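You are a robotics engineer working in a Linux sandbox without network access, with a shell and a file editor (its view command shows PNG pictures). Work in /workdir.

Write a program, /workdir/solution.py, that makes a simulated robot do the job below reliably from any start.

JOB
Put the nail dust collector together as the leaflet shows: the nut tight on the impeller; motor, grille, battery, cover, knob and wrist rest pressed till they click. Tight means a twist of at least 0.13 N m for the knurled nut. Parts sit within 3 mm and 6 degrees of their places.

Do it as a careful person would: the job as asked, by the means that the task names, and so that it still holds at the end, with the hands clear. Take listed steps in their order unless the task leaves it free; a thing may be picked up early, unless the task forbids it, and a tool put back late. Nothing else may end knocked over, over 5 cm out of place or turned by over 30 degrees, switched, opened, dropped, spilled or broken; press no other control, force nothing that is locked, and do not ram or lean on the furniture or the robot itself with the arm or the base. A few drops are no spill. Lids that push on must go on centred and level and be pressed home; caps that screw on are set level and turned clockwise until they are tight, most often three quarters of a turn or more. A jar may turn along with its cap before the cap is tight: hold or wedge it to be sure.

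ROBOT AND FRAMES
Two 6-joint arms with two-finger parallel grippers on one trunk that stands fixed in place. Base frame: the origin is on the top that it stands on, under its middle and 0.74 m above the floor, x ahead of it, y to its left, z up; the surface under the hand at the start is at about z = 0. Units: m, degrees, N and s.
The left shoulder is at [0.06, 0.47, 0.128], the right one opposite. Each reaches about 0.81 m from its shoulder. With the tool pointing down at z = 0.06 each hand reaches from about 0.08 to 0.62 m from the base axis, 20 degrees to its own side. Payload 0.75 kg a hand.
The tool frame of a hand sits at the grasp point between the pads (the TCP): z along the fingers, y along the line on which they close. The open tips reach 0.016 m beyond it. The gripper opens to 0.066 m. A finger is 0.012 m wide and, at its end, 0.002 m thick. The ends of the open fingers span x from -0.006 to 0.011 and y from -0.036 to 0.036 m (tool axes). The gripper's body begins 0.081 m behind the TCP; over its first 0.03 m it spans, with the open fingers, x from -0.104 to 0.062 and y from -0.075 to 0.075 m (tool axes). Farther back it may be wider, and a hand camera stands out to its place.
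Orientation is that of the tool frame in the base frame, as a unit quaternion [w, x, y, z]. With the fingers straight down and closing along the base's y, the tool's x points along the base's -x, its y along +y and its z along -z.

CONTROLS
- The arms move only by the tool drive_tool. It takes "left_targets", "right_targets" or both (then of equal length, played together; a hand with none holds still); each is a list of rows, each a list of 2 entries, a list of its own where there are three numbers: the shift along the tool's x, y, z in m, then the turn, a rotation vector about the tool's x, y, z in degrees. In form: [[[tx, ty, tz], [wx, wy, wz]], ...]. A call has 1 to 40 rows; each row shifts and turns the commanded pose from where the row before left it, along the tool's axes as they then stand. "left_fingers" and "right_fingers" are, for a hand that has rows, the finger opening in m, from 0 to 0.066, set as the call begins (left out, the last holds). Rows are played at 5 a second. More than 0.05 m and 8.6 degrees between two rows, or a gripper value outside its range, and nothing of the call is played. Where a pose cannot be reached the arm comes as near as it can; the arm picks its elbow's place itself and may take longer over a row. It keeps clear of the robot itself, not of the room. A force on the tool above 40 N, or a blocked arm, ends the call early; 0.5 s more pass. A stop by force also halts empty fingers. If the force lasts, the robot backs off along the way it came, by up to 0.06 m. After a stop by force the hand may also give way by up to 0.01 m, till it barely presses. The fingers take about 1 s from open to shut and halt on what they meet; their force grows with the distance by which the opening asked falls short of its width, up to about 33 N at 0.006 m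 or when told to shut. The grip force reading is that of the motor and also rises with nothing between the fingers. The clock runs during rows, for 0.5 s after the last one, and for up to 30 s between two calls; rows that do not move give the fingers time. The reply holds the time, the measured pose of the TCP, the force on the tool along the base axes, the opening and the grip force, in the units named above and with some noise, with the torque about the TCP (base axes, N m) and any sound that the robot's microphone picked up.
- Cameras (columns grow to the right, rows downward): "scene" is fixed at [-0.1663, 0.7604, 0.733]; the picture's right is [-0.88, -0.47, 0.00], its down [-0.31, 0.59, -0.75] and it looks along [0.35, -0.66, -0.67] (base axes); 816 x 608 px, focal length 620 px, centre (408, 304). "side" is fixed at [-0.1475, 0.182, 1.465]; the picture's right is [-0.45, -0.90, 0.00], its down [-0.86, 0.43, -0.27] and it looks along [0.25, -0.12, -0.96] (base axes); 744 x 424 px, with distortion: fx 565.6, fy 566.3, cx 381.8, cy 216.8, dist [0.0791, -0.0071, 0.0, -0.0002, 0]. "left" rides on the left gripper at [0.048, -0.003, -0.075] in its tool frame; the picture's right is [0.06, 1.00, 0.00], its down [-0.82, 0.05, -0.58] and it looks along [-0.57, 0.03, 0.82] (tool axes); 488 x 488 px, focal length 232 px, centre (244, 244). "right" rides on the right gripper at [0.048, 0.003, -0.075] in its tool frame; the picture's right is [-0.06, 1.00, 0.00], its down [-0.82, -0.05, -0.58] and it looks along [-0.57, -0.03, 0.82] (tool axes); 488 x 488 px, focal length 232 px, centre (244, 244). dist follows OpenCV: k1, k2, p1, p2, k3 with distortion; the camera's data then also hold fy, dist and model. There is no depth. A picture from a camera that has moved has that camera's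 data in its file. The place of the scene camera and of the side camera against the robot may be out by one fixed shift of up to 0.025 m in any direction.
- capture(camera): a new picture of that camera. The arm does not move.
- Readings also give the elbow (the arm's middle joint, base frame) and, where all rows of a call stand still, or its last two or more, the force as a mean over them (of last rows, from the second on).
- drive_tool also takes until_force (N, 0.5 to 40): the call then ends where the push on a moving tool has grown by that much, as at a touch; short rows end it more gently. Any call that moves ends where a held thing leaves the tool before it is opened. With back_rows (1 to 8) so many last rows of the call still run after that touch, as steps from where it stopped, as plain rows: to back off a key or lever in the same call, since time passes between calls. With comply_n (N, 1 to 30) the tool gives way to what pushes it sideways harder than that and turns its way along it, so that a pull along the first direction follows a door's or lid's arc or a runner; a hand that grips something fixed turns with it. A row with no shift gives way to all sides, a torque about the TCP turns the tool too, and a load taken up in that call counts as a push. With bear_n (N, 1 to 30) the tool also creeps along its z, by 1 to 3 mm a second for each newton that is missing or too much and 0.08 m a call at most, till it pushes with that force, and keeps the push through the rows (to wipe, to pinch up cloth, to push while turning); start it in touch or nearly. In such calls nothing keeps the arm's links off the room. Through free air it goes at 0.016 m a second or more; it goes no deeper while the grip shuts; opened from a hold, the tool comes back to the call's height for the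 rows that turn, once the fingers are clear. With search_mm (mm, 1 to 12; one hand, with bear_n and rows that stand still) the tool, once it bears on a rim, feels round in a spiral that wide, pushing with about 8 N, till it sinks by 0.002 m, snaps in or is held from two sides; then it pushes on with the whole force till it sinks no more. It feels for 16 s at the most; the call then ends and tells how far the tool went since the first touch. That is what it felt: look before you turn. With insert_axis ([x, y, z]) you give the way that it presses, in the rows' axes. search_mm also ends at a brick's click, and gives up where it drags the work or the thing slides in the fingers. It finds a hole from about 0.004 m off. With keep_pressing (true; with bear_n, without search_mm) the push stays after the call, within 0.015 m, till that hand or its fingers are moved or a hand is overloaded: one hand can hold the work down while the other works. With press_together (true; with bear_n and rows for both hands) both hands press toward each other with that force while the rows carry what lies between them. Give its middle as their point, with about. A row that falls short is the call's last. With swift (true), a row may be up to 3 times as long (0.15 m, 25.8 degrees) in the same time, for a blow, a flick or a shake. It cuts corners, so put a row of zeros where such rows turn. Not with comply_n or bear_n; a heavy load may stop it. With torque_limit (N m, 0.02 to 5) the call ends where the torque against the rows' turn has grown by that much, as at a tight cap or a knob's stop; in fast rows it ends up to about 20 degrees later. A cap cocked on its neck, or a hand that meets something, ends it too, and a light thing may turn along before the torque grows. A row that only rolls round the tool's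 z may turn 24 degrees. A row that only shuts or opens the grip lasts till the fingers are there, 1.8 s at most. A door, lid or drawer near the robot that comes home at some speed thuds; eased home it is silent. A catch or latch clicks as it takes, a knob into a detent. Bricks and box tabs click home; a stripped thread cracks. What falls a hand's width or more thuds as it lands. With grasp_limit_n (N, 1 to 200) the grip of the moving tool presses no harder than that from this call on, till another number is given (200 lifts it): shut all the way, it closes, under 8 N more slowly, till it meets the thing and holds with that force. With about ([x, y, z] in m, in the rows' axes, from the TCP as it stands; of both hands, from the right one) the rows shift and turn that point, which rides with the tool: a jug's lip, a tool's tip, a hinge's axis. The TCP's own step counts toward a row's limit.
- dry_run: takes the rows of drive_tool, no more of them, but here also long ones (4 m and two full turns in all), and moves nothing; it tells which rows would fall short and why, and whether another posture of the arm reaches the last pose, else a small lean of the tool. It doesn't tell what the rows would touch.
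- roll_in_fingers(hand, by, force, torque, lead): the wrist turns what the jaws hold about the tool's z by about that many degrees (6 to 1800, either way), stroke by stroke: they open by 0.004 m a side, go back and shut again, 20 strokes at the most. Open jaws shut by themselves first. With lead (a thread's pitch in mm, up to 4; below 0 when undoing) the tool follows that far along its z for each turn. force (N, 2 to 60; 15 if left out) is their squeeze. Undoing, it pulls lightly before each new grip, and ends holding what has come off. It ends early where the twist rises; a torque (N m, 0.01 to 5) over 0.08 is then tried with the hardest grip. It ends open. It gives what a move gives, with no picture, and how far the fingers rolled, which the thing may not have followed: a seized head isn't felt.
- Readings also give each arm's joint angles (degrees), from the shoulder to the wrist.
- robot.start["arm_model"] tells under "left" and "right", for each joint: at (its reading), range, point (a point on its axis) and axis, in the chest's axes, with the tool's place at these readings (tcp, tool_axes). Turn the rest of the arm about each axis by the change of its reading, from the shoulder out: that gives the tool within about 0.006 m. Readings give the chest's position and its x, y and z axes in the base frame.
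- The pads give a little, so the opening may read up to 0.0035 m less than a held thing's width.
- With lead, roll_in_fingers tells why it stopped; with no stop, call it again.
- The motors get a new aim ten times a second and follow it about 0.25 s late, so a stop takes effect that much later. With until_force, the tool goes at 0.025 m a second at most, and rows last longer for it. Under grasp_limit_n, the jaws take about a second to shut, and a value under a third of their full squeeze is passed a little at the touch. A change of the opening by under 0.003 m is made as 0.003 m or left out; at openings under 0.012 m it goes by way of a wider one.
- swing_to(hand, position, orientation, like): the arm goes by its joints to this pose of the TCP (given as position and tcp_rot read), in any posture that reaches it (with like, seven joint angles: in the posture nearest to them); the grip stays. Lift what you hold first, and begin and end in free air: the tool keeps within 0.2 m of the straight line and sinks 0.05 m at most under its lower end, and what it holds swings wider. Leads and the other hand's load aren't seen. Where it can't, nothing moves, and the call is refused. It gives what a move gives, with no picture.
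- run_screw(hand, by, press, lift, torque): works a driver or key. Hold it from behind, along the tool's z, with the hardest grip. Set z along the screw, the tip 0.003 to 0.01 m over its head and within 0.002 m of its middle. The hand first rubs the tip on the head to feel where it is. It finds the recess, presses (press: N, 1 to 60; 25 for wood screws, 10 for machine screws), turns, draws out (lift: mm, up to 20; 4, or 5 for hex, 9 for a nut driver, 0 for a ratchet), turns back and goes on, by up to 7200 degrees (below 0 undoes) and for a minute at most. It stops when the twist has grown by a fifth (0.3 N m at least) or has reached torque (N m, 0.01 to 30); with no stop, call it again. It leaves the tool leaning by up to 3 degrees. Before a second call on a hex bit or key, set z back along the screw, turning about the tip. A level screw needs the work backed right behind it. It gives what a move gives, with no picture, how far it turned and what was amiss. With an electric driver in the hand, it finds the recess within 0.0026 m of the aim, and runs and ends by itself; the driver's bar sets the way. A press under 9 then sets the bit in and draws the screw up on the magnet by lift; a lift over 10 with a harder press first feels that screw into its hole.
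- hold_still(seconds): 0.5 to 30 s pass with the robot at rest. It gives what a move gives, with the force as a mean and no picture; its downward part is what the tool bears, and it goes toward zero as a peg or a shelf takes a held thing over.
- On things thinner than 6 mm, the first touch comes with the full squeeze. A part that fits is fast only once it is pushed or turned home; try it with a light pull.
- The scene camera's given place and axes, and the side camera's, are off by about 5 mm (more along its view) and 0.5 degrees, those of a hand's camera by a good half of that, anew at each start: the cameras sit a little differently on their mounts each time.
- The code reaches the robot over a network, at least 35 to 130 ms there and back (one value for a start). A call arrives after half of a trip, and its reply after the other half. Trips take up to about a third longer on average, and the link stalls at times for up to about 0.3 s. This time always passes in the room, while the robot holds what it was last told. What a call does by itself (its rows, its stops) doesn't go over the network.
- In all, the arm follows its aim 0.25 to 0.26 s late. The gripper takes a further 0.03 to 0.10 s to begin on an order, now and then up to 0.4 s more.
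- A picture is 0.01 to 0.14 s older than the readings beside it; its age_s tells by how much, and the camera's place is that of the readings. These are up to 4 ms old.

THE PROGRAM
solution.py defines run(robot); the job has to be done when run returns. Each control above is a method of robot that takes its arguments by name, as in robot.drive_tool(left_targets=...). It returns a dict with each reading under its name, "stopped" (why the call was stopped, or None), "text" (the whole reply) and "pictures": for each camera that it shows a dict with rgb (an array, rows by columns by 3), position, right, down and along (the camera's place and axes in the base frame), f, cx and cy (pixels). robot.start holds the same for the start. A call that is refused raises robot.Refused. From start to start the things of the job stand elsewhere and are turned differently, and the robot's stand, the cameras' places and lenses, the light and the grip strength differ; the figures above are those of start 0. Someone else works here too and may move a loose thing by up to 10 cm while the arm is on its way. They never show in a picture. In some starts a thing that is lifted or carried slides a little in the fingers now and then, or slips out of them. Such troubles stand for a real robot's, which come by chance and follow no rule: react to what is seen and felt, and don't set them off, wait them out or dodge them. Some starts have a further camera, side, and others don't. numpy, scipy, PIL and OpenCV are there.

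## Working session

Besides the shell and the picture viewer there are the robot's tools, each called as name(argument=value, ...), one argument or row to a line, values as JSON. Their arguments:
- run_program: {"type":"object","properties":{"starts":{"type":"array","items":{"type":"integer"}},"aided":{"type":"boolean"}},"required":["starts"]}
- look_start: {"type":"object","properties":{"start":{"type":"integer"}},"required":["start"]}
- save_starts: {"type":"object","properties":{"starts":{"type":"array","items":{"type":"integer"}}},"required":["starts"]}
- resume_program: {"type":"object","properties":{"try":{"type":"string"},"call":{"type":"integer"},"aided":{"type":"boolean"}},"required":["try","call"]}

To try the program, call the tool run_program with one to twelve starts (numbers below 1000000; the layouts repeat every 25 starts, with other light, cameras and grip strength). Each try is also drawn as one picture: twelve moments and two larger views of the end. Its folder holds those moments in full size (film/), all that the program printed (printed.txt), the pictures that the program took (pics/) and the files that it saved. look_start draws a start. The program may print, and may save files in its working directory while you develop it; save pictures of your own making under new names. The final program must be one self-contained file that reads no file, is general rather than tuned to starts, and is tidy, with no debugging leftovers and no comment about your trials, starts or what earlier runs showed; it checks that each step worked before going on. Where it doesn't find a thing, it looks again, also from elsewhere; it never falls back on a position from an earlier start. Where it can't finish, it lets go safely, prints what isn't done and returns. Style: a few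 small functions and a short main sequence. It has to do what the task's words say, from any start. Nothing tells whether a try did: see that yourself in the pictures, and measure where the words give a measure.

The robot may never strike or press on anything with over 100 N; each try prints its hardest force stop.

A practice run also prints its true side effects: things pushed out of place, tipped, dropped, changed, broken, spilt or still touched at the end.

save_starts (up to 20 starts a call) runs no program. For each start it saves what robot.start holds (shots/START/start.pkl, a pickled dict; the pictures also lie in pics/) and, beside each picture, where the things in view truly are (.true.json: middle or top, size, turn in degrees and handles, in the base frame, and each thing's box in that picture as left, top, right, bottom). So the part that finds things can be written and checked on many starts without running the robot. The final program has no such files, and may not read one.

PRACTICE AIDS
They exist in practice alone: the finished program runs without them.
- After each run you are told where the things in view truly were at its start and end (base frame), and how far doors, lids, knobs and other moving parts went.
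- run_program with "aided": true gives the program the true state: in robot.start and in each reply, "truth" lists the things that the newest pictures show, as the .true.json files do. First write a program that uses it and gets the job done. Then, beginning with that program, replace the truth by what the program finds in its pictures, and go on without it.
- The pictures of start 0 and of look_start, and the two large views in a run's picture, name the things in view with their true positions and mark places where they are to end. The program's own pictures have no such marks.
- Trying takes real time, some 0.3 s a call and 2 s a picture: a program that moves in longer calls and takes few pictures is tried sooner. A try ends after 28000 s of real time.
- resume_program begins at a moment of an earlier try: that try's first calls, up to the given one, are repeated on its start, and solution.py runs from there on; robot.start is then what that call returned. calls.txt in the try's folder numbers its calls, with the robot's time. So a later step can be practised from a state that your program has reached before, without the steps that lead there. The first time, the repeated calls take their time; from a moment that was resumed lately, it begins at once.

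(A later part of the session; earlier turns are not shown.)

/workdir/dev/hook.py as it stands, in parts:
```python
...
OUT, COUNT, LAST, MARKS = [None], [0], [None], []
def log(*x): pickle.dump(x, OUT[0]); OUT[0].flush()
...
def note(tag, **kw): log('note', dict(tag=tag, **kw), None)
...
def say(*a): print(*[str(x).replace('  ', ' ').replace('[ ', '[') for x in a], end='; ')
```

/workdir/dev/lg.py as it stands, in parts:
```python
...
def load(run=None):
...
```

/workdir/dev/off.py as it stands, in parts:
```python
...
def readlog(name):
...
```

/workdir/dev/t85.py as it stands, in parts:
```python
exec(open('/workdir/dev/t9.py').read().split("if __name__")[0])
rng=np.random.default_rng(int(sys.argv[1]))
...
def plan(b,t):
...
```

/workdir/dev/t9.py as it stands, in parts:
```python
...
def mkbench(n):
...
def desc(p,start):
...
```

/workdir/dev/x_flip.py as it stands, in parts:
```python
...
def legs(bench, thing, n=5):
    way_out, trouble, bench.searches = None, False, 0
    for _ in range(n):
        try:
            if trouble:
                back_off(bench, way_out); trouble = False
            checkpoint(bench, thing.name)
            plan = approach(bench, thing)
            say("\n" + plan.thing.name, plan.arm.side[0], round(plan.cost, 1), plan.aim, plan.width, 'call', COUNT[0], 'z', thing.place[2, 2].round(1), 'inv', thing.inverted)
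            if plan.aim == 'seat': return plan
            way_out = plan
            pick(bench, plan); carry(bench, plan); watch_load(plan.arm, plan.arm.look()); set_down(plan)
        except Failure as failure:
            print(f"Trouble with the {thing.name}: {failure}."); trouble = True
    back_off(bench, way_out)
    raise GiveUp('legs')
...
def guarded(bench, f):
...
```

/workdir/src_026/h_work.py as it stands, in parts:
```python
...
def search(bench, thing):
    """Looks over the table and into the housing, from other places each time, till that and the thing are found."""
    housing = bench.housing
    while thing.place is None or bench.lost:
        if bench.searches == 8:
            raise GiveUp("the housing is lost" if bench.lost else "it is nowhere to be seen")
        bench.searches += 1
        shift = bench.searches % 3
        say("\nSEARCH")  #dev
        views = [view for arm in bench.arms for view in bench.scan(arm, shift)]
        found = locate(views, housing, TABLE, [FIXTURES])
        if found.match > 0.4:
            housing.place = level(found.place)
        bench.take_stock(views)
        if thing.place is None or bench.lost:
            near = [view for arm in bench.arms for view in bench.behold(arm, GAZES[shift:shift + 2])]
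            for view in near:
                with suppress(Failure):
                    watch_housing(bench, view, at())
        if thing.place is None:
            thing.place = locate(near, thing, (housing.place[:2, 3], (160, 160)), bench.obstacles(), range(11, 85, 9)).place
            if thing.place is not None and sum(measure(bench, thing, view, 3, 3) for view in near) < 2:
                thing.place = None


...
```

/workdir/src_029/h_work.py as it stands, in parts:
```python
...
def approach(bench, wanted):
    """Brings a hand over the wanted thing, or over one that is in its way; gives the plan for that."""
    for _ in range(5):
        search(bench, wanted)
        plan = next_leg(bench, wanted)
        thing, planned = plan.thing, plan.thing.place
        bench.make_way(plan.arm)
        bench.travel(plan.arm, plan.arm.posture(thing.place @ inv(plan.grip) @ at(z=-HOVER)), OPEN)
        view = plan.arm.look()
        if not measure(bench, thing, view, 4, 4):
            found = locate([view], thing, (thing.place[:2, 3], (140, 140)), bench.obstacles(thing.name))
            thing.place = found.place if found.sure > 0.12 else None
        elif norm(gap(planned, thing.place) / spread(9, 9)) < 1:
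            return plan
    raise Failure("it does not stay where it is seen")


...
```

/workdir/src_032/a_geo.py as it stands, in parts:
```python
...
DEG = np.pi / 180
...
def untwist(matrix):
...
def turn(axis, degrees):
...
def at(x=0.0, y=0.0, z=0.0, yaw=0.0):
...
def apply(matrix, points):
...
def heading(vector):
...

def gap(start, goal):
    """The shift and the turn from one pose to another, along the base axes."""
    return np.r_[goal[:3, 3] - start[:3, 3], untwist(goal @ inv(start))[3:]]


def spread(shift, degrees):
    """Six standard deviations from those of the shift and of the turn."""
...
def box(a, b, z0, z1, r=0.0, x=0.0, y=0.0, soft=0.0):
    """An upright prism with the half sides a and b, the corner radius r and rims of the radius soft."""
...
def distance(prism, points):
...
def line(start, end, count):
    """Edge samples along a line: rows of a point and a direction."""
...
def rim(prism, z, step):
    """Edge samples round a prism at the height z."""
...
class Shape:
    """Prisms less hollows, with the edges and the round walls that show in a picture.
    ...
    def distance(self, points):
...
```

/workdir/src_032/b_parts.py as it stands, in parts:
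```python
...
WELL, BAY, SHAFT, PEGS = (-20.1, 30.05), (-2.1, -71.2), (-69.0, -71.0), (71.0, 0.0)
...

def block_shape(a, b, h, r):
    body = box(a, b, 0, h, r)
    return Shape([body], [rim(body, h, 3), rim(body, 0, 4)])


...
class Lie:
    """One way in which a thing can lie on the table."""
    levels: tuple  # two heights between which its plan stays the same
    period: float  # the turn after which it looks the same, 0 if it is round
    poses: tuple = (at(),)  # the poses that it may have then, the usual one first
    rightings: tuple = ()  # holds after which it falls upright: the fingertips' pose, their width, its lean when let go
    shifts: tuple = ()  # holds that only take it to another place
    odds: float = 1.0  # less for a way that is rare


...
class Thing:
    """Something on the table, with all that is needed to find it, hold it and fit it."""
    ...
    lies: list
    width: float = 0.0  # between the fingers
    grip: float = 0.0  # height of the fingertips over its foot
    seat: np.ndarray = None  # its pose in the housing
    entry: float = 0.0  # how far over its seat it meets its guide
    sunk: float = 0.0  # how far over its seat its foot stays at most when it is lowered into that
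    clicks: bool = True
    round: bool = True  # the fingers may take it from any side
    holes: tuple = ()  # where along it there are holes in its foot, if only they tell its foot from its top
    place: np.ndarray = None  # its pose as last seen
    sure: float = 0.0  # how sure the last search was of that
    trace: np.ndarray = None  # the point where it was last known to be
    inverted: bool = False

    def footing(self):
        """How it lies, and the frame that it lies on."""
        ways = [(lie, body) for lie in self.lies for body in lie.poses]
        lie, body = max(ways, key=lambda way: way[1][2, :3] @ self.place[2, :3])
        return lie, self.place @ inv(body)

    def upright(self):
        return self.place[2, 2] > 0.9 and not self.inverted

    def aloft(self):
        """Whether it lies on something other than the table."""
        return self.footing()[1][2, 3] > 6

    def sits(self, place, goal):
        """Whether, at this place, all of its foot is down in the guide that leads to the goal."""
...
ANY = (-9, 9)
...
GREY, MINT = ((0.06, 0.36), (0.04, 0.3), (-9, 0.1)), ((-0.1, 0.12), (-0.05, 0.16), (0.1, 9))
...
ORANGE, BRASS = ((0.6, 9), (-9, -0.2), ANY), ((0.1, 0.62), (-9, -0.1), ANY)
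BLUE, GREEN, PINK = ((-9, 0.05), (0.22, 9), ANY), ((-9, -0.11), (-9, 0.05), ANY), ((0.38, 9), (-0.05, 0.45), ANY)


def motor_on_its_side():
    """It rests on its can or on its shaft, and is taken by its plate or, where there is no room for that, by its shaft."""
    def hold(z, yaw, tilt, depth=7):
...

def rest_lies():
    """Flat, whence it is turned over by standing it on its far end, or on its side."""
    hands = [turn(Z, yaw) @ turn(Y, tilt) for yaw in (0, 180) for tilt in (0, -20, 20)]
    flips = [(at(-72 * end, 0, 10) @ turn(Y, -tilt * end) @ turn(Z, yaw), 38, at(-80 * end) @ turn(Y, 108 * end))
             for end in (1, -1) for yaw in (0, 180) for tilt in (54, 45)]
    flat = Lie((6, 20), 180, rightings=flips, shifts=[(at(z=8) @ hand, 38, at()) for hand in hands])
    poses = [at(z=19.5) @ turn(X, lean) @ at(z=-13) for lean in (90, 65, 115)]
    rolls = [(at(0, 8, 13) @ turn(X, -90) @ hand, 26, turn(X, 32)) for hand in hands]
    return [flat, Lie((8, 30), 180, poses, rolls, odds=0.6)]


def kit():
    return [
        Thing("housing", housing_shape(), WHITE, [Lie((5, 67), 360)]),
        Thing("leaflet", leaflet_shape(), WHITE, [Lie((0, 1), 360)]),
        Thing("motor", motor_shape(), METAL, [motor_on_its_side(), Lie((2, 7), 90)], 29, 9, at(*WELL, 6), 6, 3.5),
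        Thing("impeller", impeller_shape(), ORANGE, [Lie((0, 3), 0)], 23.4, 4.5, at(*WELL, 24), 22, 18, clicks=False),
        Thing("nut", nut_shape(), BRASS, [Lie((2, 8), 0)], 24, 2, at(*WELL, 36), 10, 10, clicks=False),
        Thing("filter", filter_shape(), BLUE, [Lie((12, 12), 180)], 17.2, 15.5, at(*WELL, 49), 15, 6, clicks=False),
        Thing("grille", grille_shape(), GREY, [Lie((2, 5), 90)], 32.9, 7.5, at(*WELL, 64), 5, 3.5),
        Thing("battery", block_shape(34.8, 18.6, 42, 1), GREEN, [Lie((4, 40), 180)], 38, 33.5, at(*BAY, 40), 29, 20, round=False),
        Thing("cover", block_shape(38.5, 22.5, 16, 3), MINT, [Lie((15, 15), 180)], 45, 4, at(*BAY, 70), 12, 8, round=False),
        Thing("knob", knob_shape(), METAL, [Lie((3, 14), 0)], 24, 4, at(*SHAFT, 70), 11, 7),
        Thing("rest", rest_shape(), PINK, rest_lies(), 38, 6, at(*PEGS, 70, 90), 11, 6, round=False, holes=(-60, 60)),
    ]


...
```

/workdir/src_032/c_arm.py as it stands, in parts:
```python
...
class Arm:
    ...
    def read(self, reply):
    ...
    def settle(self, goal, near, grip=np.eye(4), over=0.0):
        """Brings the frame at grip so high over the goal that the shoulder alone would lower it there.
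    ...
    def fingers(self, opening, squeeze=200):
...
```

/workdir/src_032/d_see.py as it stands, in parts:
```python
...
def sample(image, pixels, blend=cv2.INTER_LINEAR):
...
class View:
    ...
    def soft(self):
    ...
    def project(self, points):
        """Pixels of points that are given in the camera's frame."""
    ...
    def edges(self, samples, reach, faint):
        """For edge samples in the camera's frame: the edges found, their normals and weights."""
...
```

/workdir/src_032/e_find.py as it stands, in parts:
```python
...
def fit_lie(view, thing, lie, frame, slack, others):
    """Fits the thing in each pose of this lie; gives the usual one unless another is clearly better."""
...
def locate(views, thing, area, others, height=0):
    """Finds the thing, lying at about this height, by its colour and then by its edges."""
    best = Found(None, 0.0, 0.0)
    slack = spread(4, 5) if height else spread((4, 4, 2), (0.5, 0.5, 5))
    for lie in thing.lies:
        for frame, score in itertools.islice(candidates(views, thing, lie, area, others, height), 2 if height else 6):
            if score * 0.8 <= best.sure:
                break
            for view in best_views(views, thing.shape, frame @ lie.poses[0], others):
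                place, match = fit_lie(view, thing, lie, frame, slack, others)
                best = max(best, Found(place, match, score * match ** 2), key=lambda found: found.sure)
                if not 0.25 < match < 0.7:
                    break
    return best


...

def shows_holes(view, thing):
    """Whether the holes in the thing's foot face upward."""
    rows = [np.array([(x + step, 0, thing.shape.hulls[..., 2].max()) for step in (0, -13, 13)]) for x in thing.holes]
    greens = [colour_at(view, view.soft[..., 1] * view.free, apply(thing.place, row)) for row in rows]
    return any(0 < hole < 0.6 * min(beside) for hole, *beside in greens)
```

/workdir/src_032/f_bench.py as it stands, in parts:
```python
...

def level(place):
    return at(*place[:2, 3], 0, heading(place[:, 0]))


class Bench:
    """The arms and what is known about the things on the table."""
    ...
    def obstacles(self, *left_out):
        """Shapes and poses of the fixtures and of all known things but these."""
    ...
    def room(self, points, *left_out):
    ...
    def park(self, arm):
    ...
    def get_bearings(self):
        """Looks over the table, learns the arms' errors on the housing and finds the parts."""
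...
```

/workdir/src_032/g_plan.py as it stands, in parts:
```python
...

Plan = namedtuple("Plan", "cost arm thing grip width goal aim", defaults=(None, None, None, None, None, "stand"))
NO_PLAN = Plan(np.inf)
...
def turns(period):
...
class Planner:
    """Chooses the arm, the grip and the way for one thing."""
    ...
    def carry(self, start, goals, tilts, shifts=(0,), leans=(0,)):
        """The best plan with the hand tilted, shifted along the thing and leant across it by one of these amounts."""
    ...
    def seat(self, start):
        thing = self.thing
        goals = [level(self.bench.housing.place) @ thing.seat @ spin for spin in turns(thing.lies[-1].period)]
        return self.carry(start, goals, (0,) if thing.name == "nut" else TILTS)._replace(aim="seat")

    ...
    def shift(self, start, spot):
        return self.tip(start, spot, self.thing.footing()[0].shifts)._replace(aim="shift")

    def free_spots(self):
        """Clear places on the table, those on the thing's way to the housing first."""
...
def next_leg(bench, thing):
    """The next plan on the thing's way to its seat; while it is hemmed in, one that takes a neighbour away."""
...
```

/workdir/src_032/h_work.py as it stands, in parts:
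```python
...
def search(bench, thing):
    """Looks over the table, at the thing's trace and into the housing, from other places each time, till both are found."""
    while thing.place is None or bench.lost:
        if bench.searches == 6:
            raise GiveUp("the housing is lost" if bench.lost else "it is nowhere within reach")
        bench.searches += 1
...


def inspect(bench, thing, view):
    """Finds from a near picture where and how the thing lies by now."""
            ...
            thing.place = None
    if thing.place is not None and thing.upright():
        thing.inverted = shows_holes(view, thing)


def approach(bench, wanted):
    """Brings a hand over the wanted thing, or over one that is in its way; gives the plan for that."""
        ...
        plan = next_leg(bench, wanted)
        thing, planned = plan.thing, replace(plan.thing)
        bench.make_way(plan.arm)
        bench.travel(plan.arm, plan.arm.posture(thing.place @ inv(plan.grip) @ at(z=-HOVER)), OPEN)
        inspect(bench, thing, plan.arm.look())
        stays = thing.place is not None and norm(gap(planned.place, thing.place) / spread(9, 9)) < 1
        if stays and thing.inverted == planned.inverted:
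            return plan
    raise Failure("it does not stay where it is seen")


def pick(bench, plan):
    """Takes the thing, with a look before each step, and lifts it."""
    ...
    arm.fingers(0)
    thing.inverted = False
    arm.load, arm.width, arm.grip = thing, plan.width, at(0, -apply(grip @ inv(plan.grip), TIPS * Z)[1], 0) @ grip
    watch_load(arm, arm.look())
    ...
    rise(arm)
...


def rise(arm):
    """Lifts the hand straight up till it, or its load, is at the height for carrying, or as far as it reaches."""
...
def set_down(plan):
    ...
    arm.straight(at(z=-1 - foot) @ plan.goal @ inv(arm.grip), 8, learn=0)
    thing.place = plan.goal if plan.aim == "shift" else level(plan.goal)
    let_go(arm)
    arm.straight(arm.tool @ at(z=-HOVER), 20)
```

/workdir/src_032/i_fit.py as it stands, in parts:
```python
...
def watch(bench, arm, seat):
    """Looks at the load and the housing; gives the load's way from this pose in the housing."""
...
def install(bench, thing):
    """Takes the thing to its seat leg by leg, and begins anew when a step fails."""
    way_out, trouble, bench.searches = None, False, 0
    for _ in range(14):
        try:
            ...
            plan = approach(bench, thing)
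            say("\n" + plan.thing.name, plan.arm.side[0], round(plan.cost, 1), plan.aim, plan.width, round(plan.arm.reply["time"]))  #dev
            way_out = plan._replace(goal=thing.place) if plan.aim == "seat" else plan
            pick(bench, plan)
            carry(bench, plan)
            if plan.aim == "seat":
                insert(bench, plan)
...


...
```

```bash
cd /workdir && python - <<'EOF'
import re
def sub(f,a,b):
    s=open('src/'+f).read();assert s.count(a)==1,(f,a,s.count(a));open('src/'+f,'w').write(s.replace(a,b))
sub('b_parts.py','''def block_shape(a, b, h, r):
    body = box(a, b, 0, h, r)
    return Shape([body], [rim(body, h, 3), rim(body, 0, 4)])
''','''def battery_shape(a=34.8, b=18.6, h=42):
    body = box(a, b, 0, h, 1)
    return Shape([body], [rim(body, h, 3), rim(body, 0, 4), *(line((x, y, 0), (x, y, h), 10) for x in (a, -a) for y in (b, -b))])


def cover_shape(h=16):
    body = box(38.5, 22.5, 0, h, 3)
    return Shape([body], [rim(body, h, 3), rim(body, 0, 4)])
''')
sub('b_parts.py','''    rightings: tuple = ()  # holds after which it falls upright: the fingertips' pose, their width, its lean when let go
    shifts: tuple = ()  # holds that only take it to another place
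    odds: float = 1.0  # less for a way that is rare
''','''    rightings: tuple = ()  # holds that tip it towards upright: the fingertips' pose, their width, its lean when let go
    shifts: tuple = ()  # holds that only take it to another place
    odds: float = 1.0  # less for a way that is rare, 0 for one that only its marks tell from another
    marked: bool = False  # whether its marks face upward
''')
sub('b_parts.py','''    holes: tuple = ()  # where along it there are holes in its foot, if only they tell its foot from its top
''','''    marks: np.ndarray = None  # rows of points across a label or holes that tell its faces apart
''')
sub('b_parts.py','''    inverted: bool = False
''','')
sub('b_parts.py','''        return self.place[2, 2] > 0.9 and not self.inverted
''','''        return self.place[2, 2] > 0.9

    def fall(self):
        """Takes it to lie flat on the face that is nearest to the table."""
        frame = self.footing()[1]
        self.place = level(frame) @ inv(frame) @ self.place
''')
s=open('src/b_parts.py').read()
a=s.index('def rest_lies():');b=s.index('def kit():')
s=s[:a]+'''def battery_lies():
    """Upright, on its side or on its top; it is rolled over one long edge at a time."""
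    lies = [Lie((4, 40), 180, marked=True)]
    for roll, height, width, odds in ((90, 37, 42, 0.6), (180, 42, 38, 0)):
        body = at(z=height / 2) @ turn(X, roll) @ at(z=-21)
        holds = [inv(body) @ at(z=height - 14) @ hand for hand in HANDS]
        lies.append(Lie((4, height - 2), 180, (body,), [(hold, width, turn(X, roll - 60)) for hold in holds],
                        [(hold, width, body) for hold in holds], odds))
    return lies


def rest_lies():
    """Upright, on its side, whence it is rolled, or on its top, whence it is stood on its far end and falls over."""
    poses = [at(z=19.5) @ turn(X, lean) @ at(z=-13) for lean in (90, 65, 115)]
    rolls = [(at(0, 8, 13) @ turn(X, -90) @ hand, 26, turn(X, 32)) for hand in HANDS]
    over = at(z=26) @ turn(X, 180)
    flips = [(over @ at(-72 * end, 0, 10) @ turn(Y, -tilt * end) @ turn(Z, yaw), 38, at(-80 * end) @ turn(Y, 108 * end) @ over)
             for end in (1, -1) for yaw in (0, 180) for tilt in (54, 45)]
    shifts = [(over @ at(z=8) @ hand, 38, over) for hand in HANDS]
    return [Lie((6, 20), 180), Lie((8, 30), 180, poses, rolls, odds=0.6), Lie((6, 20), 180, (over,), flips, shifts, 0, True)]


'''+s[b:]
open('src/b_parts.py','w').write(s)
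sub('b_parts.py','''PINK = ((-9, 0.05), (0.22, 9), ANY), ((-9, -0.11), (-9, 0.05), ANY), ((0.38, 9), (-0.05, 0.45), ANY)
''','''PINK = ((-9, 0.05), (0.22, 9), ANY), ((-9, -0.11), (-9, 0.05), ANY), ((0.38, 9), (-0.05, 0.45), ANY)
LABEL = np.array([[(x, y, 0) for x in np.arange(-27, 28, 1.5)] for y in range(-12, 13, 2)])
HOLES = np.array([[(x + hole, 0, 0) for x in np.arange(-9, 10, 1.5)] for hole in (-60, 60)])
HANDS = [turn(Z, yaw) @ turn(Y, tilt) for yaw in (0, 180) for tilt in (0, -20, 20)]
''')
sub('b_parts.py','''        Thing("battery", block_shape(34.8, 18.6, 42, 1), GREEN, [Lie((4, 40), 180)], 38, 33.5, at(*BAY, 40), 29, 20, round=False),
        Thing("cover", block_shape(38.5, 22.5, 16, 3), MINT,''','''        Thing("battery", battery_shape(), GREEN, battery_lies(), 38, 33.5, at(*BAY, 40), 29, 20, round=False, marks=LABEL),
        Thing("cover", cover_shape(), MINT,''')
sub('b_parts.py','round=False, holes=(-60, 60)),','round=False, marks=HOLES),')
sub('f_bench.py','''def level(place):
    return at(*place[:2, 3], 0, heading(place[:, 0]))


''','')
sub('a_geo.py','''def gap(start, goal):''','''def level(place):
    return at(*place[:2, 3], 0, heading(place[:, 0]))


def gap(start, goal):''')
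sub('e_find.py','''    for lie in thing.lies:
        for frame, score''','''    for lie in (lie for lie in thing.lies if lie.odds):
        for frame, score''')
s=open('src/e_find.py').read()
a=s.index('def shows_holes')
s=s[:a]+'''def shows_marks(view, thing):
    """Whether the face that is up bears the thing's label or its holes."""
    frame = thing.footing()[1]
    top = apply(inv(frame) @ thing.place, thing.shape.hulls)[..., 2].max()
    pixels = view.project(apply(inv(view.camera) @ frame @ at(z=top), thing.marks))
    changes = np.abs(np.diff(np.log(sample(view.soft[..., 0], pixels) + 6)))
    free = sample(view.free, pixels) > 0.9
    free = free[:, 1:] & free[:, :-1]
    return changes[free].sum() > 0.07 * free.sum()
'''
open('src/e_find.py','w').write(s)
sub('g_plan.py','''"cost arm thing grip width goal aim", defaults=(None, None, None, None, None, "stand"))''','''"cost arm thing grip width goal seats", defaults=(None, None, None, None, None, False))''')
sub('g_plan.py','._replace(aim="seat")','._replace(seats=True)')
sub('g_plan.py','._replace(aim="shift")','')
sub('h_work.py','''def inspect(bench''','''def tell_faces(bench, thing, view):
    """Corrects which face of a block is up. Marks that do not show count only against its being upright."""
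    (lie, frame), marked = thing.footing(), shows_marks(view, thing)
    if marked != lie.marked and (marked or thing.upright()):
        slack, others = spread((3, 3, 1), (1, 1, 3)), bench.obstacles(thing.name)
        fits = [fit_lie(view, thing, other, frame, slack, others) for other in thing.lies if other.marked == marked]
        thing.place = max(fits, key=lambda found: found[1])[0]
        note("faces", marked=marked, fits=[f[1] for f in fits])  #dev


def inspect(bench''')
sub('h_work.py','''    if thing.place is not None and thing.upright():
        thing.inverted = shows_holes(view, thing)
''','''    if thing.place is not None and thing.marks is not None:
        tell_faces(bench, thing, view)
''')
sub('h_work.py','''        thing, planned = plan.thing, replace(plan.thing)
''','''        thing, planned = plan.thing, plan.thing.place
''')
sub('h_work.py','''        stays = thing.place is not None and norm(gap(planned.place, thing.place) / spread(9, 9)) < 1
        if stays and thing.inverted == planned.inverted:
''','''        if thing.place is not None and norm(gap(planned, thing.place) / spread(9, 9)) < 1:
''')
sub('h_work.py','''    thing.inverted = False
''','')
sub('h_work.py','''    thing.place = plan.goal if plan.aim == "shift" else level(plan.goal)
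''','''    thing.place = plan.goal
    thing.fall()
''')
sub('i_fit.py','round(plan.cost, 1), plan.aim, plan.width,','round(plan.cost, 1), plan.seats, plan.width, plan.thing.place[2, 2].round(1),')
sub('i_fit.py','''if plan.aim == "seat" else plan''','''if plan.seats else plan''')
sub('i_fit.py','''            if plan.aim == "seat":''','''            if plan.seats:''')
sub('i_fit.py','range(14)','range(18)')
sub('h_work.py','bench.searches == 6','bench.searches == 8')
EOF
grep -n "inverted\|\.aim ==\|plan.aim\|holes\b" src/*.py; cat dev/t9.py; cat dev/x_drop.py; cat dev/mk.sh; cat dev/hook.py 2>/dev/null | head -70
```

```text
src/b_parts.py:101:    marks: np.ndarray = None  # rows of points across a label or holes that tell its faces apart
src/e_find.py:145:    """Whether the face that is up bears the thing's label or its holes."""
exec(open('/workdir/dev/off.py').read())
def mkbench(n):
    r=Stub();r.start=pickle.load(open(f'/workdir/shots/{n}/start.pkl','rb'));b=Bench(r);T=truth(n)
    for k,t in b.things.items():
        c,yaw=T[k]
        if k=='housing':t.place=at(c[0],c[1],0,yaw+90)
        elif k=='leaflet':t.place=at(c[0],c[1],0,yaw+90)@at(-96)
        elif k=='motor':t.place=at(c[0],c[1],0,yaw+MY)@at(-8)@t.lies[0].poses[POSE]
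        elif k in('battery','cover'):t.place=at(c[0],c[1],0,yaw+90)
        else:t.place=at(c[0],c[1],0,yaw)
    return b
MY=0;POSE=int(os.environ.get("POSE",0))
def desc(p,start):
    if p.cost==np.inf:return 'NONE'
    t=start@inv(p.grip);g=p.goal@inv(p.grip)
    return f"{p.thing.name[:3]}-{p.arm.side[0]}{p.cost:.1f}/t{np.degrees(np.arccos(min(1,-g[2,2]))):.0f}"
if __name__=='__main__':
  for n in map(int,sys.argv[1:]):
    b=mkbench(n);out=[];t0=time.time()
    for name in 'motor impeller nut filter grille battery cover knob rest'.split():
        t=b.things[name];s=name[:3]+':'
        for k in range(5):
            try:p=next_leg(b,t);fin=(p.aim=="seat")
            except (GiveUp,Failure):s+='NONE';break
            s+=desc(p,t.place)
            if fin:break
            s+=f'>({p.goal[0,3]:.0f},{p.goal[1,3]:.0f})';p.thing.place=p.goal if p.aim=='shift' else level(p.goal)
        out.append(s);b.fitted[name]=t.seat
    print(n,' '.join(out),f'{time.time()-t0:.0f}s',flush=True)


# dev: lets parts fall on their way, to practise the recovery
DROP = dict(rng=None, names=[], armed=False, late=0)
_carry, _drive = carry, Arm.drive
def carry(bench, plan, opening=None):
    bench.make_way(plan.arm)
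    load = plan.arm.load
    go = bool(load and (plan.aim=="seat") and load.name in DROP['names'])
    if go: DROP['names'].remove(load.name)
    DROP['armed'] = go and DROP['rng'].random() < 0.75
    late = go and not DROP['armed']
    try: _carry(bench, plan, opening)
    finally: DROP['armed'] = False
    DROP['late'] = int(DROP['rng'].integers(1, 4)) if late else 0
def drive(self, rows, opening=None, squeeze=200, pushing=False, **options):
    if DROP['late'] and self.load and len(rows) > 5:
        DROP['late'] -= 1
        DROP['armed'] = not DROP['late']
    if DROP['armed'] and self.load and len(rows) > 5:
        DROP['armed'] = False
        k = int(DROP['rng'].integers(max(1, len(rows) // 3 - 2), len(rows) - 3))
        _drive(self, rows[:k])
        _drive(self, rows[k:k + 3], self.opening + 12)
        say('\nDROP', self.load.name, COUNT[0], apply(self.tool, TIPS * Z).round())
        self.aim = self.q.copy()
        self.lose()
    return _drive(self, rows, opening, squeeze, pushing, **options)
Arm.drive = drive
def run(robot):
    bench = Bench(robot)
    DROP['rng'] = rng = np.random.default_rng(int(robot.start['pictures']['left']['rgb'].sum()))
    DROP['names'] = ['motor', 'grille', 'grille', 'rest', 'rest']
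    bench.get_bearings()
    note("cal", o=[a.offset for a in bench.arms], m=[a.mount for a in bench.arms], H=bench.housing.place)
    for name in 'motor', 'grille', 'rest':
        try:
            install(bench, bench.things[name])
        except (Failure, GiveUp, robot.Refused) as failure:
            print(f"Not done: {name} ({failure}).")
            bench.lost = False
            for arm in bench.arms:
                arm.heard = ""
                with suppress(Failure, robot.Refused):
                    let_go(arm); rise(arm); bench.park(arm)
    for arm in bench.arms:
        bench.park(arm)
#!/bin/bash
# usage: mk.sh file... : builds solution.py from src + extra + hook
cd /workdir; cat "$@" dev/hook.py > solution.py; python -c "import ast;ast.parse(open('solution.py').read())"; wc -l solution.py


# ======== development wrapper (not part of the final program)
import pickle, os, time as _time, traceback, ctypes, resource
np.set_printoptions(precision=2, suppress=True, linewidth=170)
cv2.setNumThreads(1)
    for _n in ('openblas_set_num_threads', 'scipy_openblas_set_num_threads64_', 'scipy_openblas_set_num_threads'):
        with suppress(Exception): getattr(ctypes.CDLL(_l), _n)(1)
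class Enough(BaseException): pass
OUT, COUNT, LAST, MARKS = [None], [0], [None], []
def log(*x): pickle.dump(x, OUT[0]); OUT[0].flush()
class Logged:
    def __init__(s, robot):
        s._r = robot; s.start = LAST[0] = robot.start; s.Refused = robot.Refused; log('start', {}, robot.start)
    def __getattr__(s, name):
        def call(**kw):
            if COUNT[0] > 1100 or LAST[0]['time'] > 2600: raise Enough()
            r = getattr(s._r, name)(**kw); log(name, kw, r); COUNT[0] += 1
            if 'time' in r: LAST[0] = r
            return r
        return call
def note(tag, **kw): log('note', dict(tag=tag, **kw), None)
_run = run
def run(robot):
    t = _time.process_time(); OUT[0] = open('log.pkl', 'wb')
    try: _run(Logged(robot))
    except (Exception, Enough): print(*[l[:110] for l in traceback.format_exc().split('\n') if 'File' in l][1:], traceback.format_exc().split('\n')[-2], sep='\n')
    finally: print('\ncalls', COUNT[0], 'time', round(LAST[0]['time']), 'cpu', round(_time.process_time() - t), 'MB', resource.getrusage(0).ru_maxrss // 1000)
def checkpoint(b, tag, **kw):
    arms = [{**{k: getattr(a, k) for k in ('mount', 'offset', 'bias', 'aim', 'q', 'hue', 'grip', 'opening', 'force', 'heard')}, 'load': a.load and a.load.name} for a in b.arms]
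    MARKS.append(pickle.loads(pickle.dumps(dict(tag=tag, call=COUNT[0], time=LAST[0]['time'], arms=arms, places={k: t.place for k, t in b.things.items()}, fitted=b.fitted, kw=kw))))
    pickle.dump((None, MARKS), open('marks.pkl', 'wb')); open('marks.txt', 'a').write(f"{COUNT[0]} {tag}\n")
def say(*a): print(*[str(x).replace('  ', ' ').replace('[ ', '[') for x in a], end='; ')
```

```bash
cd /workdir && cat dev/t94.py; grep -c "slipped" runs/02[3-9]*/printed.txt runs/032*/printed.txt | grep -v ":0"
```

```text
exec(open('/workdir/dev/off.py').read())
import os
for run in sorted(os.listdir('/workdir/runs')):
    if run[:3]<sys.argv[1] or not os.path.exists(f'/workdir/runs/{run}/log.pkl'):continue
    if 'slipped' not in open(f'/workdir/runs/{run}/printed.txt').read():continue
    L=readlog(run);k=0;pick=None;t0=0;t=0
    for i,(nm,kw,r) in enumerate(L[1:],1):
        if nm=='note':
            if kw['tag']=='pick':pick=(k,kw['name'],t)
            continue
        k+=1;t=r.get('time',t)
        if r.get('stopped') and 'left the tool' in r['stopped']:
            s='left' if 'left_targets' in kw else 'right'
            after=None
            for nm2,kw2,r2 in L[i+2:i+14]:
                if nm2!='note' and r2.get('truth'):
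                    T=r2['truth'];T=T['things'] if isinstance(T,dict) else T
                    for x in T:
                        if x['name'].split()[-1].replace('pack','battery')==pick[1]:after=np.round(np.array(x['centre'])*1e3)
            print(run,pick[1],'calls after pick',k-pick[0],'s %.0f'%(t-pick[2]),np.round(np.array(r[s+'_position'])*1e3),'->',after,flush=True)
runs/023_start1/printed.txt:1
runs/024_start10/printed.txt:2
runs/026_start24/printed.txt:1
runs/027_start26/printed.txt:7
runs/027_start27/printed.txt:5
runs/027_start28/printed.txt:5
runs/027_start29/printed.txt:4
runs/027_start34/printed.txt:2
runs/027_start35/printed.txt:5
runs/027_start38/printed.txt:5
runs/027_start44/printed.txt:6
runs/028_start31/printed.txt:1
runs/029_start32/printed.txt:4
runs/029_start42/printed.txt:4
runs/029_start43/printed.txt:10
runs/029_start45/printed.txt:4
runs/029_start46/printed.txt:6
runs/029_start47/printed.txt:6
runs/029_start48/printed.txt:6
runs/029_start49/printed.txt:7
runs/032_start54/printed.txt:1
runs/032_start64/printed.txt:5
runs/032_start70/printed.txt:2
```

```bash
cd /workdir && cat > dev/t114.py <<'EOF'
exec(open('/workdir/dev/off.py').read())
# slides in the fingers by the truth: thing's centre in the tool frame along the carry
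for run in sys.argv[1:]:
    L=readlog(run);k=0;t=0;held=None;out=[]
    for nm,kw,r in L[1:]:
        if nm=='note':
            if kw['tag']=='pick':held=kw['name'];t0=t;row=[];out.append((held,k,row));
            if kw['tag']=='load' and held:
                g=untwist(inv(kw['prior'])@kw['grip']);d=(kw['grip']-kw['prior'])[:3,3]
                if abs(d[2])>1.8 and t-t0>3:row.append(f"t{t-t0:.0f}:slide{d[2]:.1f}/{norm(g[3:])/DEG:.0f}d")
            if kw['tag']=='tap' and held:row.append(f"t{t-t0:.0f}:tap")
            continue
        k+=1;t=r.get('time',t)
        if r.get('stopped') and 'left the tool' in r['stopped'] and held:row.append(f"t{t-t0:.0f}:DROP")
    print(run,' | '.join(f"{h}@{k} "+' '.join(row) for h,k,row in out if any('slide' in x or 'DROP' in x for x in row)),flush=True)
EOF
(OMP_NUM_THREADS=1 python dev/t114.py $(cd runs; ls -d 023_* 024_* 026_*) > /tmp/a.txt & OMP_NUM_THREADS=1 python dev/t114.py $(cd runs; ls -d 028_* 032_*) > /tmp/b.txt; wait; cat /tmp/a.txt /tmp/b.txt | cut -c1-700)
```

```text
023_start1 grille@322 t6:DROP | battery@444 t29:slide3.3/1d t42:slide4.1/0d t42:tap
023_start13 motor@57 t12:slide2.0/0d | motor@81 t6:slide2.0/1d t36:tap
023_start14 
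023_start2 grille@308 t6:slide4.1/0d t33:tap | battery@341 t15:slide3.5/4d t40:slide2.3/2d t55:tap
023_start3 motor@75 t35:tap t61:slide-2.1/0d t61:tap
023_start6 motor@71 t41:slide-2.9/7d t69:tap t95:tap t104:slide5.6/2d t128:tap
023_start7 
023_start8 
024_start10 motor@56 t5:DROP | impeller@180 t40:slide4.7/1d t60:tap | filter@352 t21:slide-1.9/2d t32:tap | cover@444 t32:slide1.9/8d t32:tap | rest@512 t9:DROP
024_start12 
024_start15 
024_start16 
024_start17 
024_start18 filter@280 t6:slide5.5/3d t34:tap | grille@314 t23:slide5.9/1d t36:tap
024_start19 battery@379 t13:slide-1.8/1d t32:tap
024_start20 
026_start17 
026_start21 
026_start22 
026_start23 
026_start24 nut@128 t93:tap t138:slide2.3/1d t138:tap | grille@359 t8:DROP | cover@467 t26:slide-3.5/0d t36:slide5.8/0d t36:tap
026_start6 grille@311 t23:tap t34:slide-2.4/1d
026_start7 
026_start8 
028_start30 
028_start31 motor@70 t36:DROP
028_start33 grille@314 t30:tap t56:tap t101:tap t120:tap t131:slide-4.9/1d
028_start36 
028_start37 
028_start39 
028_start40 
028_start41 
032_start51 
032_start53 battery@333 t25:slide1.9/2d t25:tap t30:slide-1.9/2d
032_start54 motor@57 t5:DROP | motor@105 t5:slide2.1/1d | impeller@175 t6:slide3.7/0d t35:tap | grille@397 t10:slide3.9/0d t38:tap t62:tap
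032_start60 
032_start64 motor@79 t24:slide1.9/1d t38:tap t58:tap | grille@328 t11:slide4.7/0d t23:tap | battery@359 t20:slide4.0/1d t32:DROP | battery@402 t5:slide-6.9/4d t10:slide-3.1/6d t12:DROP | battery@450 t19:slide-2.9/3d t46:slide2.8/1d t75:tap t104:slide-2.9/3d t112:slide-2.2/2d t112:tap t149:slide-2.9/1d t149:tap t186:slide-1.9/1d t186:tap t217:slide2.0/1d | battery@610 t10:DROP | battery@660 t5:DROP | battery@726 t15:slide-2.7/1d t32:tap t68:tap t103:tap t114:slide-2.1/2d t140:tap t195:slide-7.8/9d | battery@886 t64:tap t66:slide-3.7/1d t114:slide-2.2/2d t114:tap t126:slide-2.3/1d t134:slide-2.4/1d t134:tap t152:slide2.6/3d t152:tap
032_start66 
032_start70 impeller@137 t8:slide7.0/0d t31:tap | filter@314 t10:slide2.8/2d t34:tap | battery@377 t13:DROP | rest@518 t5:DROP | rest@562 t9:slide4.5/1d t39:tap
032_start73 grille@312 t11:slide5.3/1d t38:tap
```

```bash
cd /workdir && python - <<'EOF'
def sub(f,a,b):
    s=open(f).read();assert s.count(a)==1,(f,a,s.count(a));open(f,'w').write(s.replace(a,b))
sub('src/b_parts.py','''        holds = [inv(body) @ at(z=height - 14) @ hand for hand in HANDS]
        lies.append(Lie((4, height - 2), 180, (body,), [(hold, width, turn(X, roll - 60)) for hold in holds],
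                        [(hold, width, body) for hold in holds], odds))
''','''        rolls = [(inv(body) @ at(z=height - 14) @ hand, width, turn(X, roll - 60)) for hand in HANDS]
        shifts = [(inv(body) @ at(z=height - 9) @ hand, 50, body) for hand in HANDS]
        lies.append(Lie((4, height - 2), 180, (body,), rolls, shifts, odds))
''')
sub('dev/t9.py','fin=(p.aim=="seat")','fin=p.seats')
sub('dev/t9.py',"p.thing.place=p.goal if p.aim=='shift' else level(p.goal)","p.thing.place=p.goal;p.thing.fall()")
EOF
cat > dev/t105.py <<'EOF'
exec(open('/workdir/dev/t9.py').read().split("if __name__")[0])
rng=np.random.default_rng(int(sys.argv[1]))
O='motor impeller nut filter grille battery cover knob rest'.split()
def plan(b,t):
    s=''
    for k in range(6):
        try:p=next_leg(b,t)
        except (GiveUp,Failure):return s+'NONE'
        s+=desc(p,p.thing.place)+f':{p.width:.0f}'
        if p.seats:break
        p.thing.place=p.goal;p.thing.fall();s+=f'>({p.goal[0,3]:.0f},{p.goal[1,3]:.0f})z{p.thing.place[2,2]:.1f} '
    return s
kinds=sys.argv[3:]
for i in range(int(sys.argv[2])):
    n=rng.integers(25);b=mkbench(n);kind=kinds[i%len(kinds)];name,li=kind.split(':')[:2];t=b.things[name]
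    for m in O[:O.index(name)]:b.fitted[m]=b.things[m].seat
    while True:
        body=t.lies[int(li)].poses[0]
        P=at(*(b.housing.place[:2,3]+rng.uniform(-250,150,2)),0,rng.uniform(0,360))@body
        if 'well' in kind:P=b.housing.place@at(*(WELL+rng.uniform(-18,18,2)),12,rng.uniform(0,360))@body;break
        if 'bay' in kind:P=b.housing.place@at(*BAY,46,180*rng.integers(2))@body;break
        g=b.room(apply(P,t.shape.edges[:,:3]),t.name).min()
        h=b.housing.shape.distance(apply(inv(b.housing.place)@P,t.shape.edges[:,:3])).min()
        if g>0 and b.room(P[None,:3,3]+5*Z,t.name).min()>5 and ('wall' not in kind or h<3):break
    t.place=P;t0=time.time();s=plan(b,t)
    print(n,kind,(P[:2,3]-b.housing.place[:2,3]).round(),round(heading(P[:,0])),s,'%.0fs'%(time.time()-t0),flush=True)
EOF
(OMP_NUM_THREADS=1 timeout 200 python dev/t105.py 1 18 battery:1 battery:2 battery:1:bay > /tmp/a.txt & OMP_NUM_THREADS=1 timeout 200 python dev/t105.py 2 16 rest:2 rest:1 battery:1 motor:0:wall > /tmp/b.txt; wait; cat /tmp/a.txt /tmp/b.txt)
```

```text
11 battery:1 [-166.   46.] 101 bat-l18.5/t62:42>(40,150)z1.0 bat-l3.6/t24:38 3s
12 battery:2 [-56. 142.] -14 NONE 2s
2 battery:1:bay [ -2. -92.] 180 bat-r11.4/t20:50>(111,-125)z0.0 bat-r4.9/t60:42>(90,-125)z1.0 bat-r0.3/t0:38 11s
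8 battery:1 [ -29. -219.] -136 bat-r4.0/t60:42>(240,-300)z1.0 bat-r0.5/t0:38 5s
24 battery:2 [-225.    7.] -53 bat-l14.1/t62:38>(140,50)z0.0 bat-l8.1/t62:42>(115,75)z1.0 bat-r1.0/t0:38 11s
5 battery:1:bay [ -2. -92.] 180 bat-r10.5/t0:50>(258,-210)z0.0 bat-r4.4/t60:42>(240,-225)z1.0 bat-r0.3/t0:38 8s
16 battery:1 [  70. -182.] -65 bat-r4.0/t60:42>(390,-225)z1.0 bat-r0.5/t0:38 4s
12 battery:2 [  71. -173.] 29 bat-r10.4/t60:38>(365,-175)z0.0 bat-r4.1/t60:42>(340,-200)z1.0 bat-r0.3/t0:38 7s
5 battery:1:bay [ -2. -92.] 180 bat-r10.5/t0:50>(258,-210)z0.0 bat-r4.4/t60:42>(240,-225)z1.0 bat-r0.3/t0:38 7s
15 battery:1 [-227.    4.] -101 bat-r5.1/t60:42>(115,-100)z1.0 bat-r0.2/t0:38 3s
6 battery:2 [-190.  -57.] -38 bat-r13.0/t60:38>(115,-75)z0.0 bat-r5.4/t60:42>(115,-100)z1.0 bat-r0.4/t0:38 10s
19 battery:1:bay [ -2. -50.] 0 bat-r10.2/t20:50>(119,-175)z0.0 bat-r3.9/t60:42>(115,-175)z1.0 bat-r0.2/t0:38 10s
11 battery:1 [-203. -108.] 114 bat-r5.1/t62:42>(15,-150)z1.0 bat-r0.5/t0:38 2s
22 battery:2 [-248. -145.] 152 bat-r10.6/t60:38>(90,-150)z0.0 bat-r4.9/t60:42>(115,-150)z1.0 bat-r0.3/t0:38 8s
15 battery:1:bay [ -2. -50.] 0 bat-r10.0/t0:50>(222,-264)z0.0 bat-r3.8/t60:42>(215,-275)z1.0 bat-r0.2/t0:38 16s
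12 battery:1 [-192.  149.] 88 bat-l6.9/t60:42>(115,100)z1.0 bat-r1.7/t12:38 6s
16 battery:2 [-147. -221.] 93 bat-r10.0/t60:38>(165,-150)z0.0 bat-r4.5/t60:42>(165,-150)z1.0 bat-r0.4/t0:38 9s
23 battery:1:bay [ -2. -92.] 180 bat-r10.5/t0:50>(208,-111)z0.0 bat-r4.4/t60:42>(215,-125)z1.0 bat-r0.7/t0:38 14s
20 rest:2 [-228. -140.] -123 res-r26.1/t20:38>(-35,-225)z-1.0 res-r14.7/t63:38>(-58,-228)z1.0 res-r0.6/t0:38 10s
6 rest:1 [ -30. -202.] 156 res-r5.1/t58:26>(290,-225)z1.0 res-r1.6/t12:38 5s
16 battery:1 [-194. -154.] -42 bat-r5.4/t60:42>(115,-100)z1.0 bat-r0.4/t0:38 4s
16 motor:0:wall [-20. 146.] 76 mot-l10.9/t20:29>(140,100)z-0.1 mot-r8.2/t35:29>(140,100)z1.0 mot-l4.4/t0:29 38s
2 rest:2 [ 139. -143.] 93 res-r17.2/t63:38>(292,-197)z1.0 res-r1.9/t12:38 3s
18 rest:1 [ 132. -202.] -174 res-r3.3/t58:26>(315,-275)z1.0 res-r0.1/t0:38 4s
20 battery:1 [  83. -198.] 70 bat-r4.6/t60:42>(365,-250)z1.0 bat-r0.3/t0:38 3s
16 motor:0:wall [-90. 123.] 8 mot-l12.1/t30:6>(115,125)z-0.1 mot-l8.0/t50:29>(140,125)z1.0 mot-l4.4/t0:29 36s
16 rest:2 [-188. -189.] 150 res-r18.9/t63:38>(60,-125)z1.0 res-r4.1/t24:38 4s
9 rest:1 [ -81. -197.] 91 res-r5.0/t58:26>(215,-225)z1.0 res-r1.6/t12:38 3s
17 battery:1 [130.  37.] 118 bat-r9.9/t62:42>(340,75)z1.0 bat-r2.8/t24:38 1s
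12 motor:0:wall [120.  96.] -35 imp-l0.1/t0:23>(415,225)z1.0 imp-l0.1/t0:23>(415,225)z1.0 imp-l0.1/t0:23>(415,225)z1.0 imp-l0.1/t0:23>(415,225)z1.0 imp-l0.1/t0:23>(415,225)z1.0 imp-l0.1/t0:23>(415,225)z1.0  19s
6 rest:2 [ 144. -206.] -156 res-r26.0/t0:38>(265,-325)z-1.0 res-r16.5/t63:38>(217,-272)z1.0 res-r2.5/t12:38 16s
5 rest:1 [-171.  139.] 45 res-l5.2/t58:26>(115,175)z1.0 res-l1.6/t12:38 4s
4 battery:1 [  -3. -192.] 149 bat-r4.7/t60:42>(65,-150)z1.0 bat-r0.5/t0:38 5s
22 motor:0:wall [ 16. 115.] -66 mot-l12.3/t30:6>(340,200)z-0.1 mot-l7.4/t35:29>(340,200)z1.0 mot-l4.4/t0:29 25s
```

```bash
cd /workdir && python - <<'EOF'
s=open('dev/x_flip.py').read()
s=s[:s.index('def run(robot)')].replace("plan.aim == 'seat'","plan.seats").replace("plan.aim, plan.width","plan.seats, plan.width").replace(", 'inv', thing.inverted","")
s+='''def run(robot):
    bench = Bench(robot)
    rng = np.random.default_rng(int(robot.start['pictures']['left']['rgb'].sum()))
    bench.get_bearings()
    note("cal", o=[a.offset for a in bench.arms], m=[a.mount for a in bench.arms], H=bench.housing.place)
    rest, bat = bench.things['rest'], bench.things['battery']
    def flips():
        plan = approach(bench, rest)
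        rest.place = rest.place @ rest.lies[2].poses[0]
        legs(bench, rest, 5)
    def side():
        plan = legs(bench, bat)
        fall(bench, plan, (spot @ spin @ at(z=50) @ turn(X, 58) for spot in Planner(bench, bat).free_spots()[:40] for spin in turns(30)))
        legs(bench, bat, 7)
    def wedge():
        plan = legs(bench, bat); arm = plan.arm
        pick(bench, plan); carry(bench, plan)
        seat = inv(level(bench.housing.place)) @ plan.goal; mouth = seat @ at(z=bat.entry)
        watch(bench, arm, mouth)
        off = at(rng.normal(0, 1.5), rng.choice([-1, 1]) * rng.uniform(1.5, 4), 0, rng.normal(0, 2))
        arm.settle(bench.housing.place @ mouth @ off, 1.5, arm.grip, 9)
        arm.fingers(arm.opening + 14); say('\\nDROP', COUNT[0], untwist(off).round(2))
        arm.load = None; bench.fitted['battery'], bat.place = seat, plan.goal
        rise(arm)
        install(bench, bat)
    for f in ((side, wedge) if rng.random() < 0.67 else (flips, wedge)):
        guarded(bench, f)
    for arm in bench.arms:
        bench.park(arm)
'''
open('dev/x_bat.py','w').write(s)
EOF
dev/mk.sh src/[a-i]*.py dev/x_bat.py && OMP_NUM_THREADS=1 python - <<'EOF'
import pickle,numpy as np
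for n in range(25):
    s=pickle.load(open(f'/workdir/shots/{n}/start.pkl','rb'))
    rng=np.random.default_rng(int(s['pictures']['left']['rgb'].sum()));print(n,rng.random()<.67,end='; ')
EOF
```

```text
1801 solution.py
0 True; 1 False; 2 False; 3 True; 4 False; 5 False; 6 True; 7 False; 8 True; 9 False; 10 False; 11 True; 12 True; 13 True; 14 True; 15 True; 16 True; 17 False; 18 True; 19 True; 20 True; 21 True; 22 False; 23 True; 24 True; 
```

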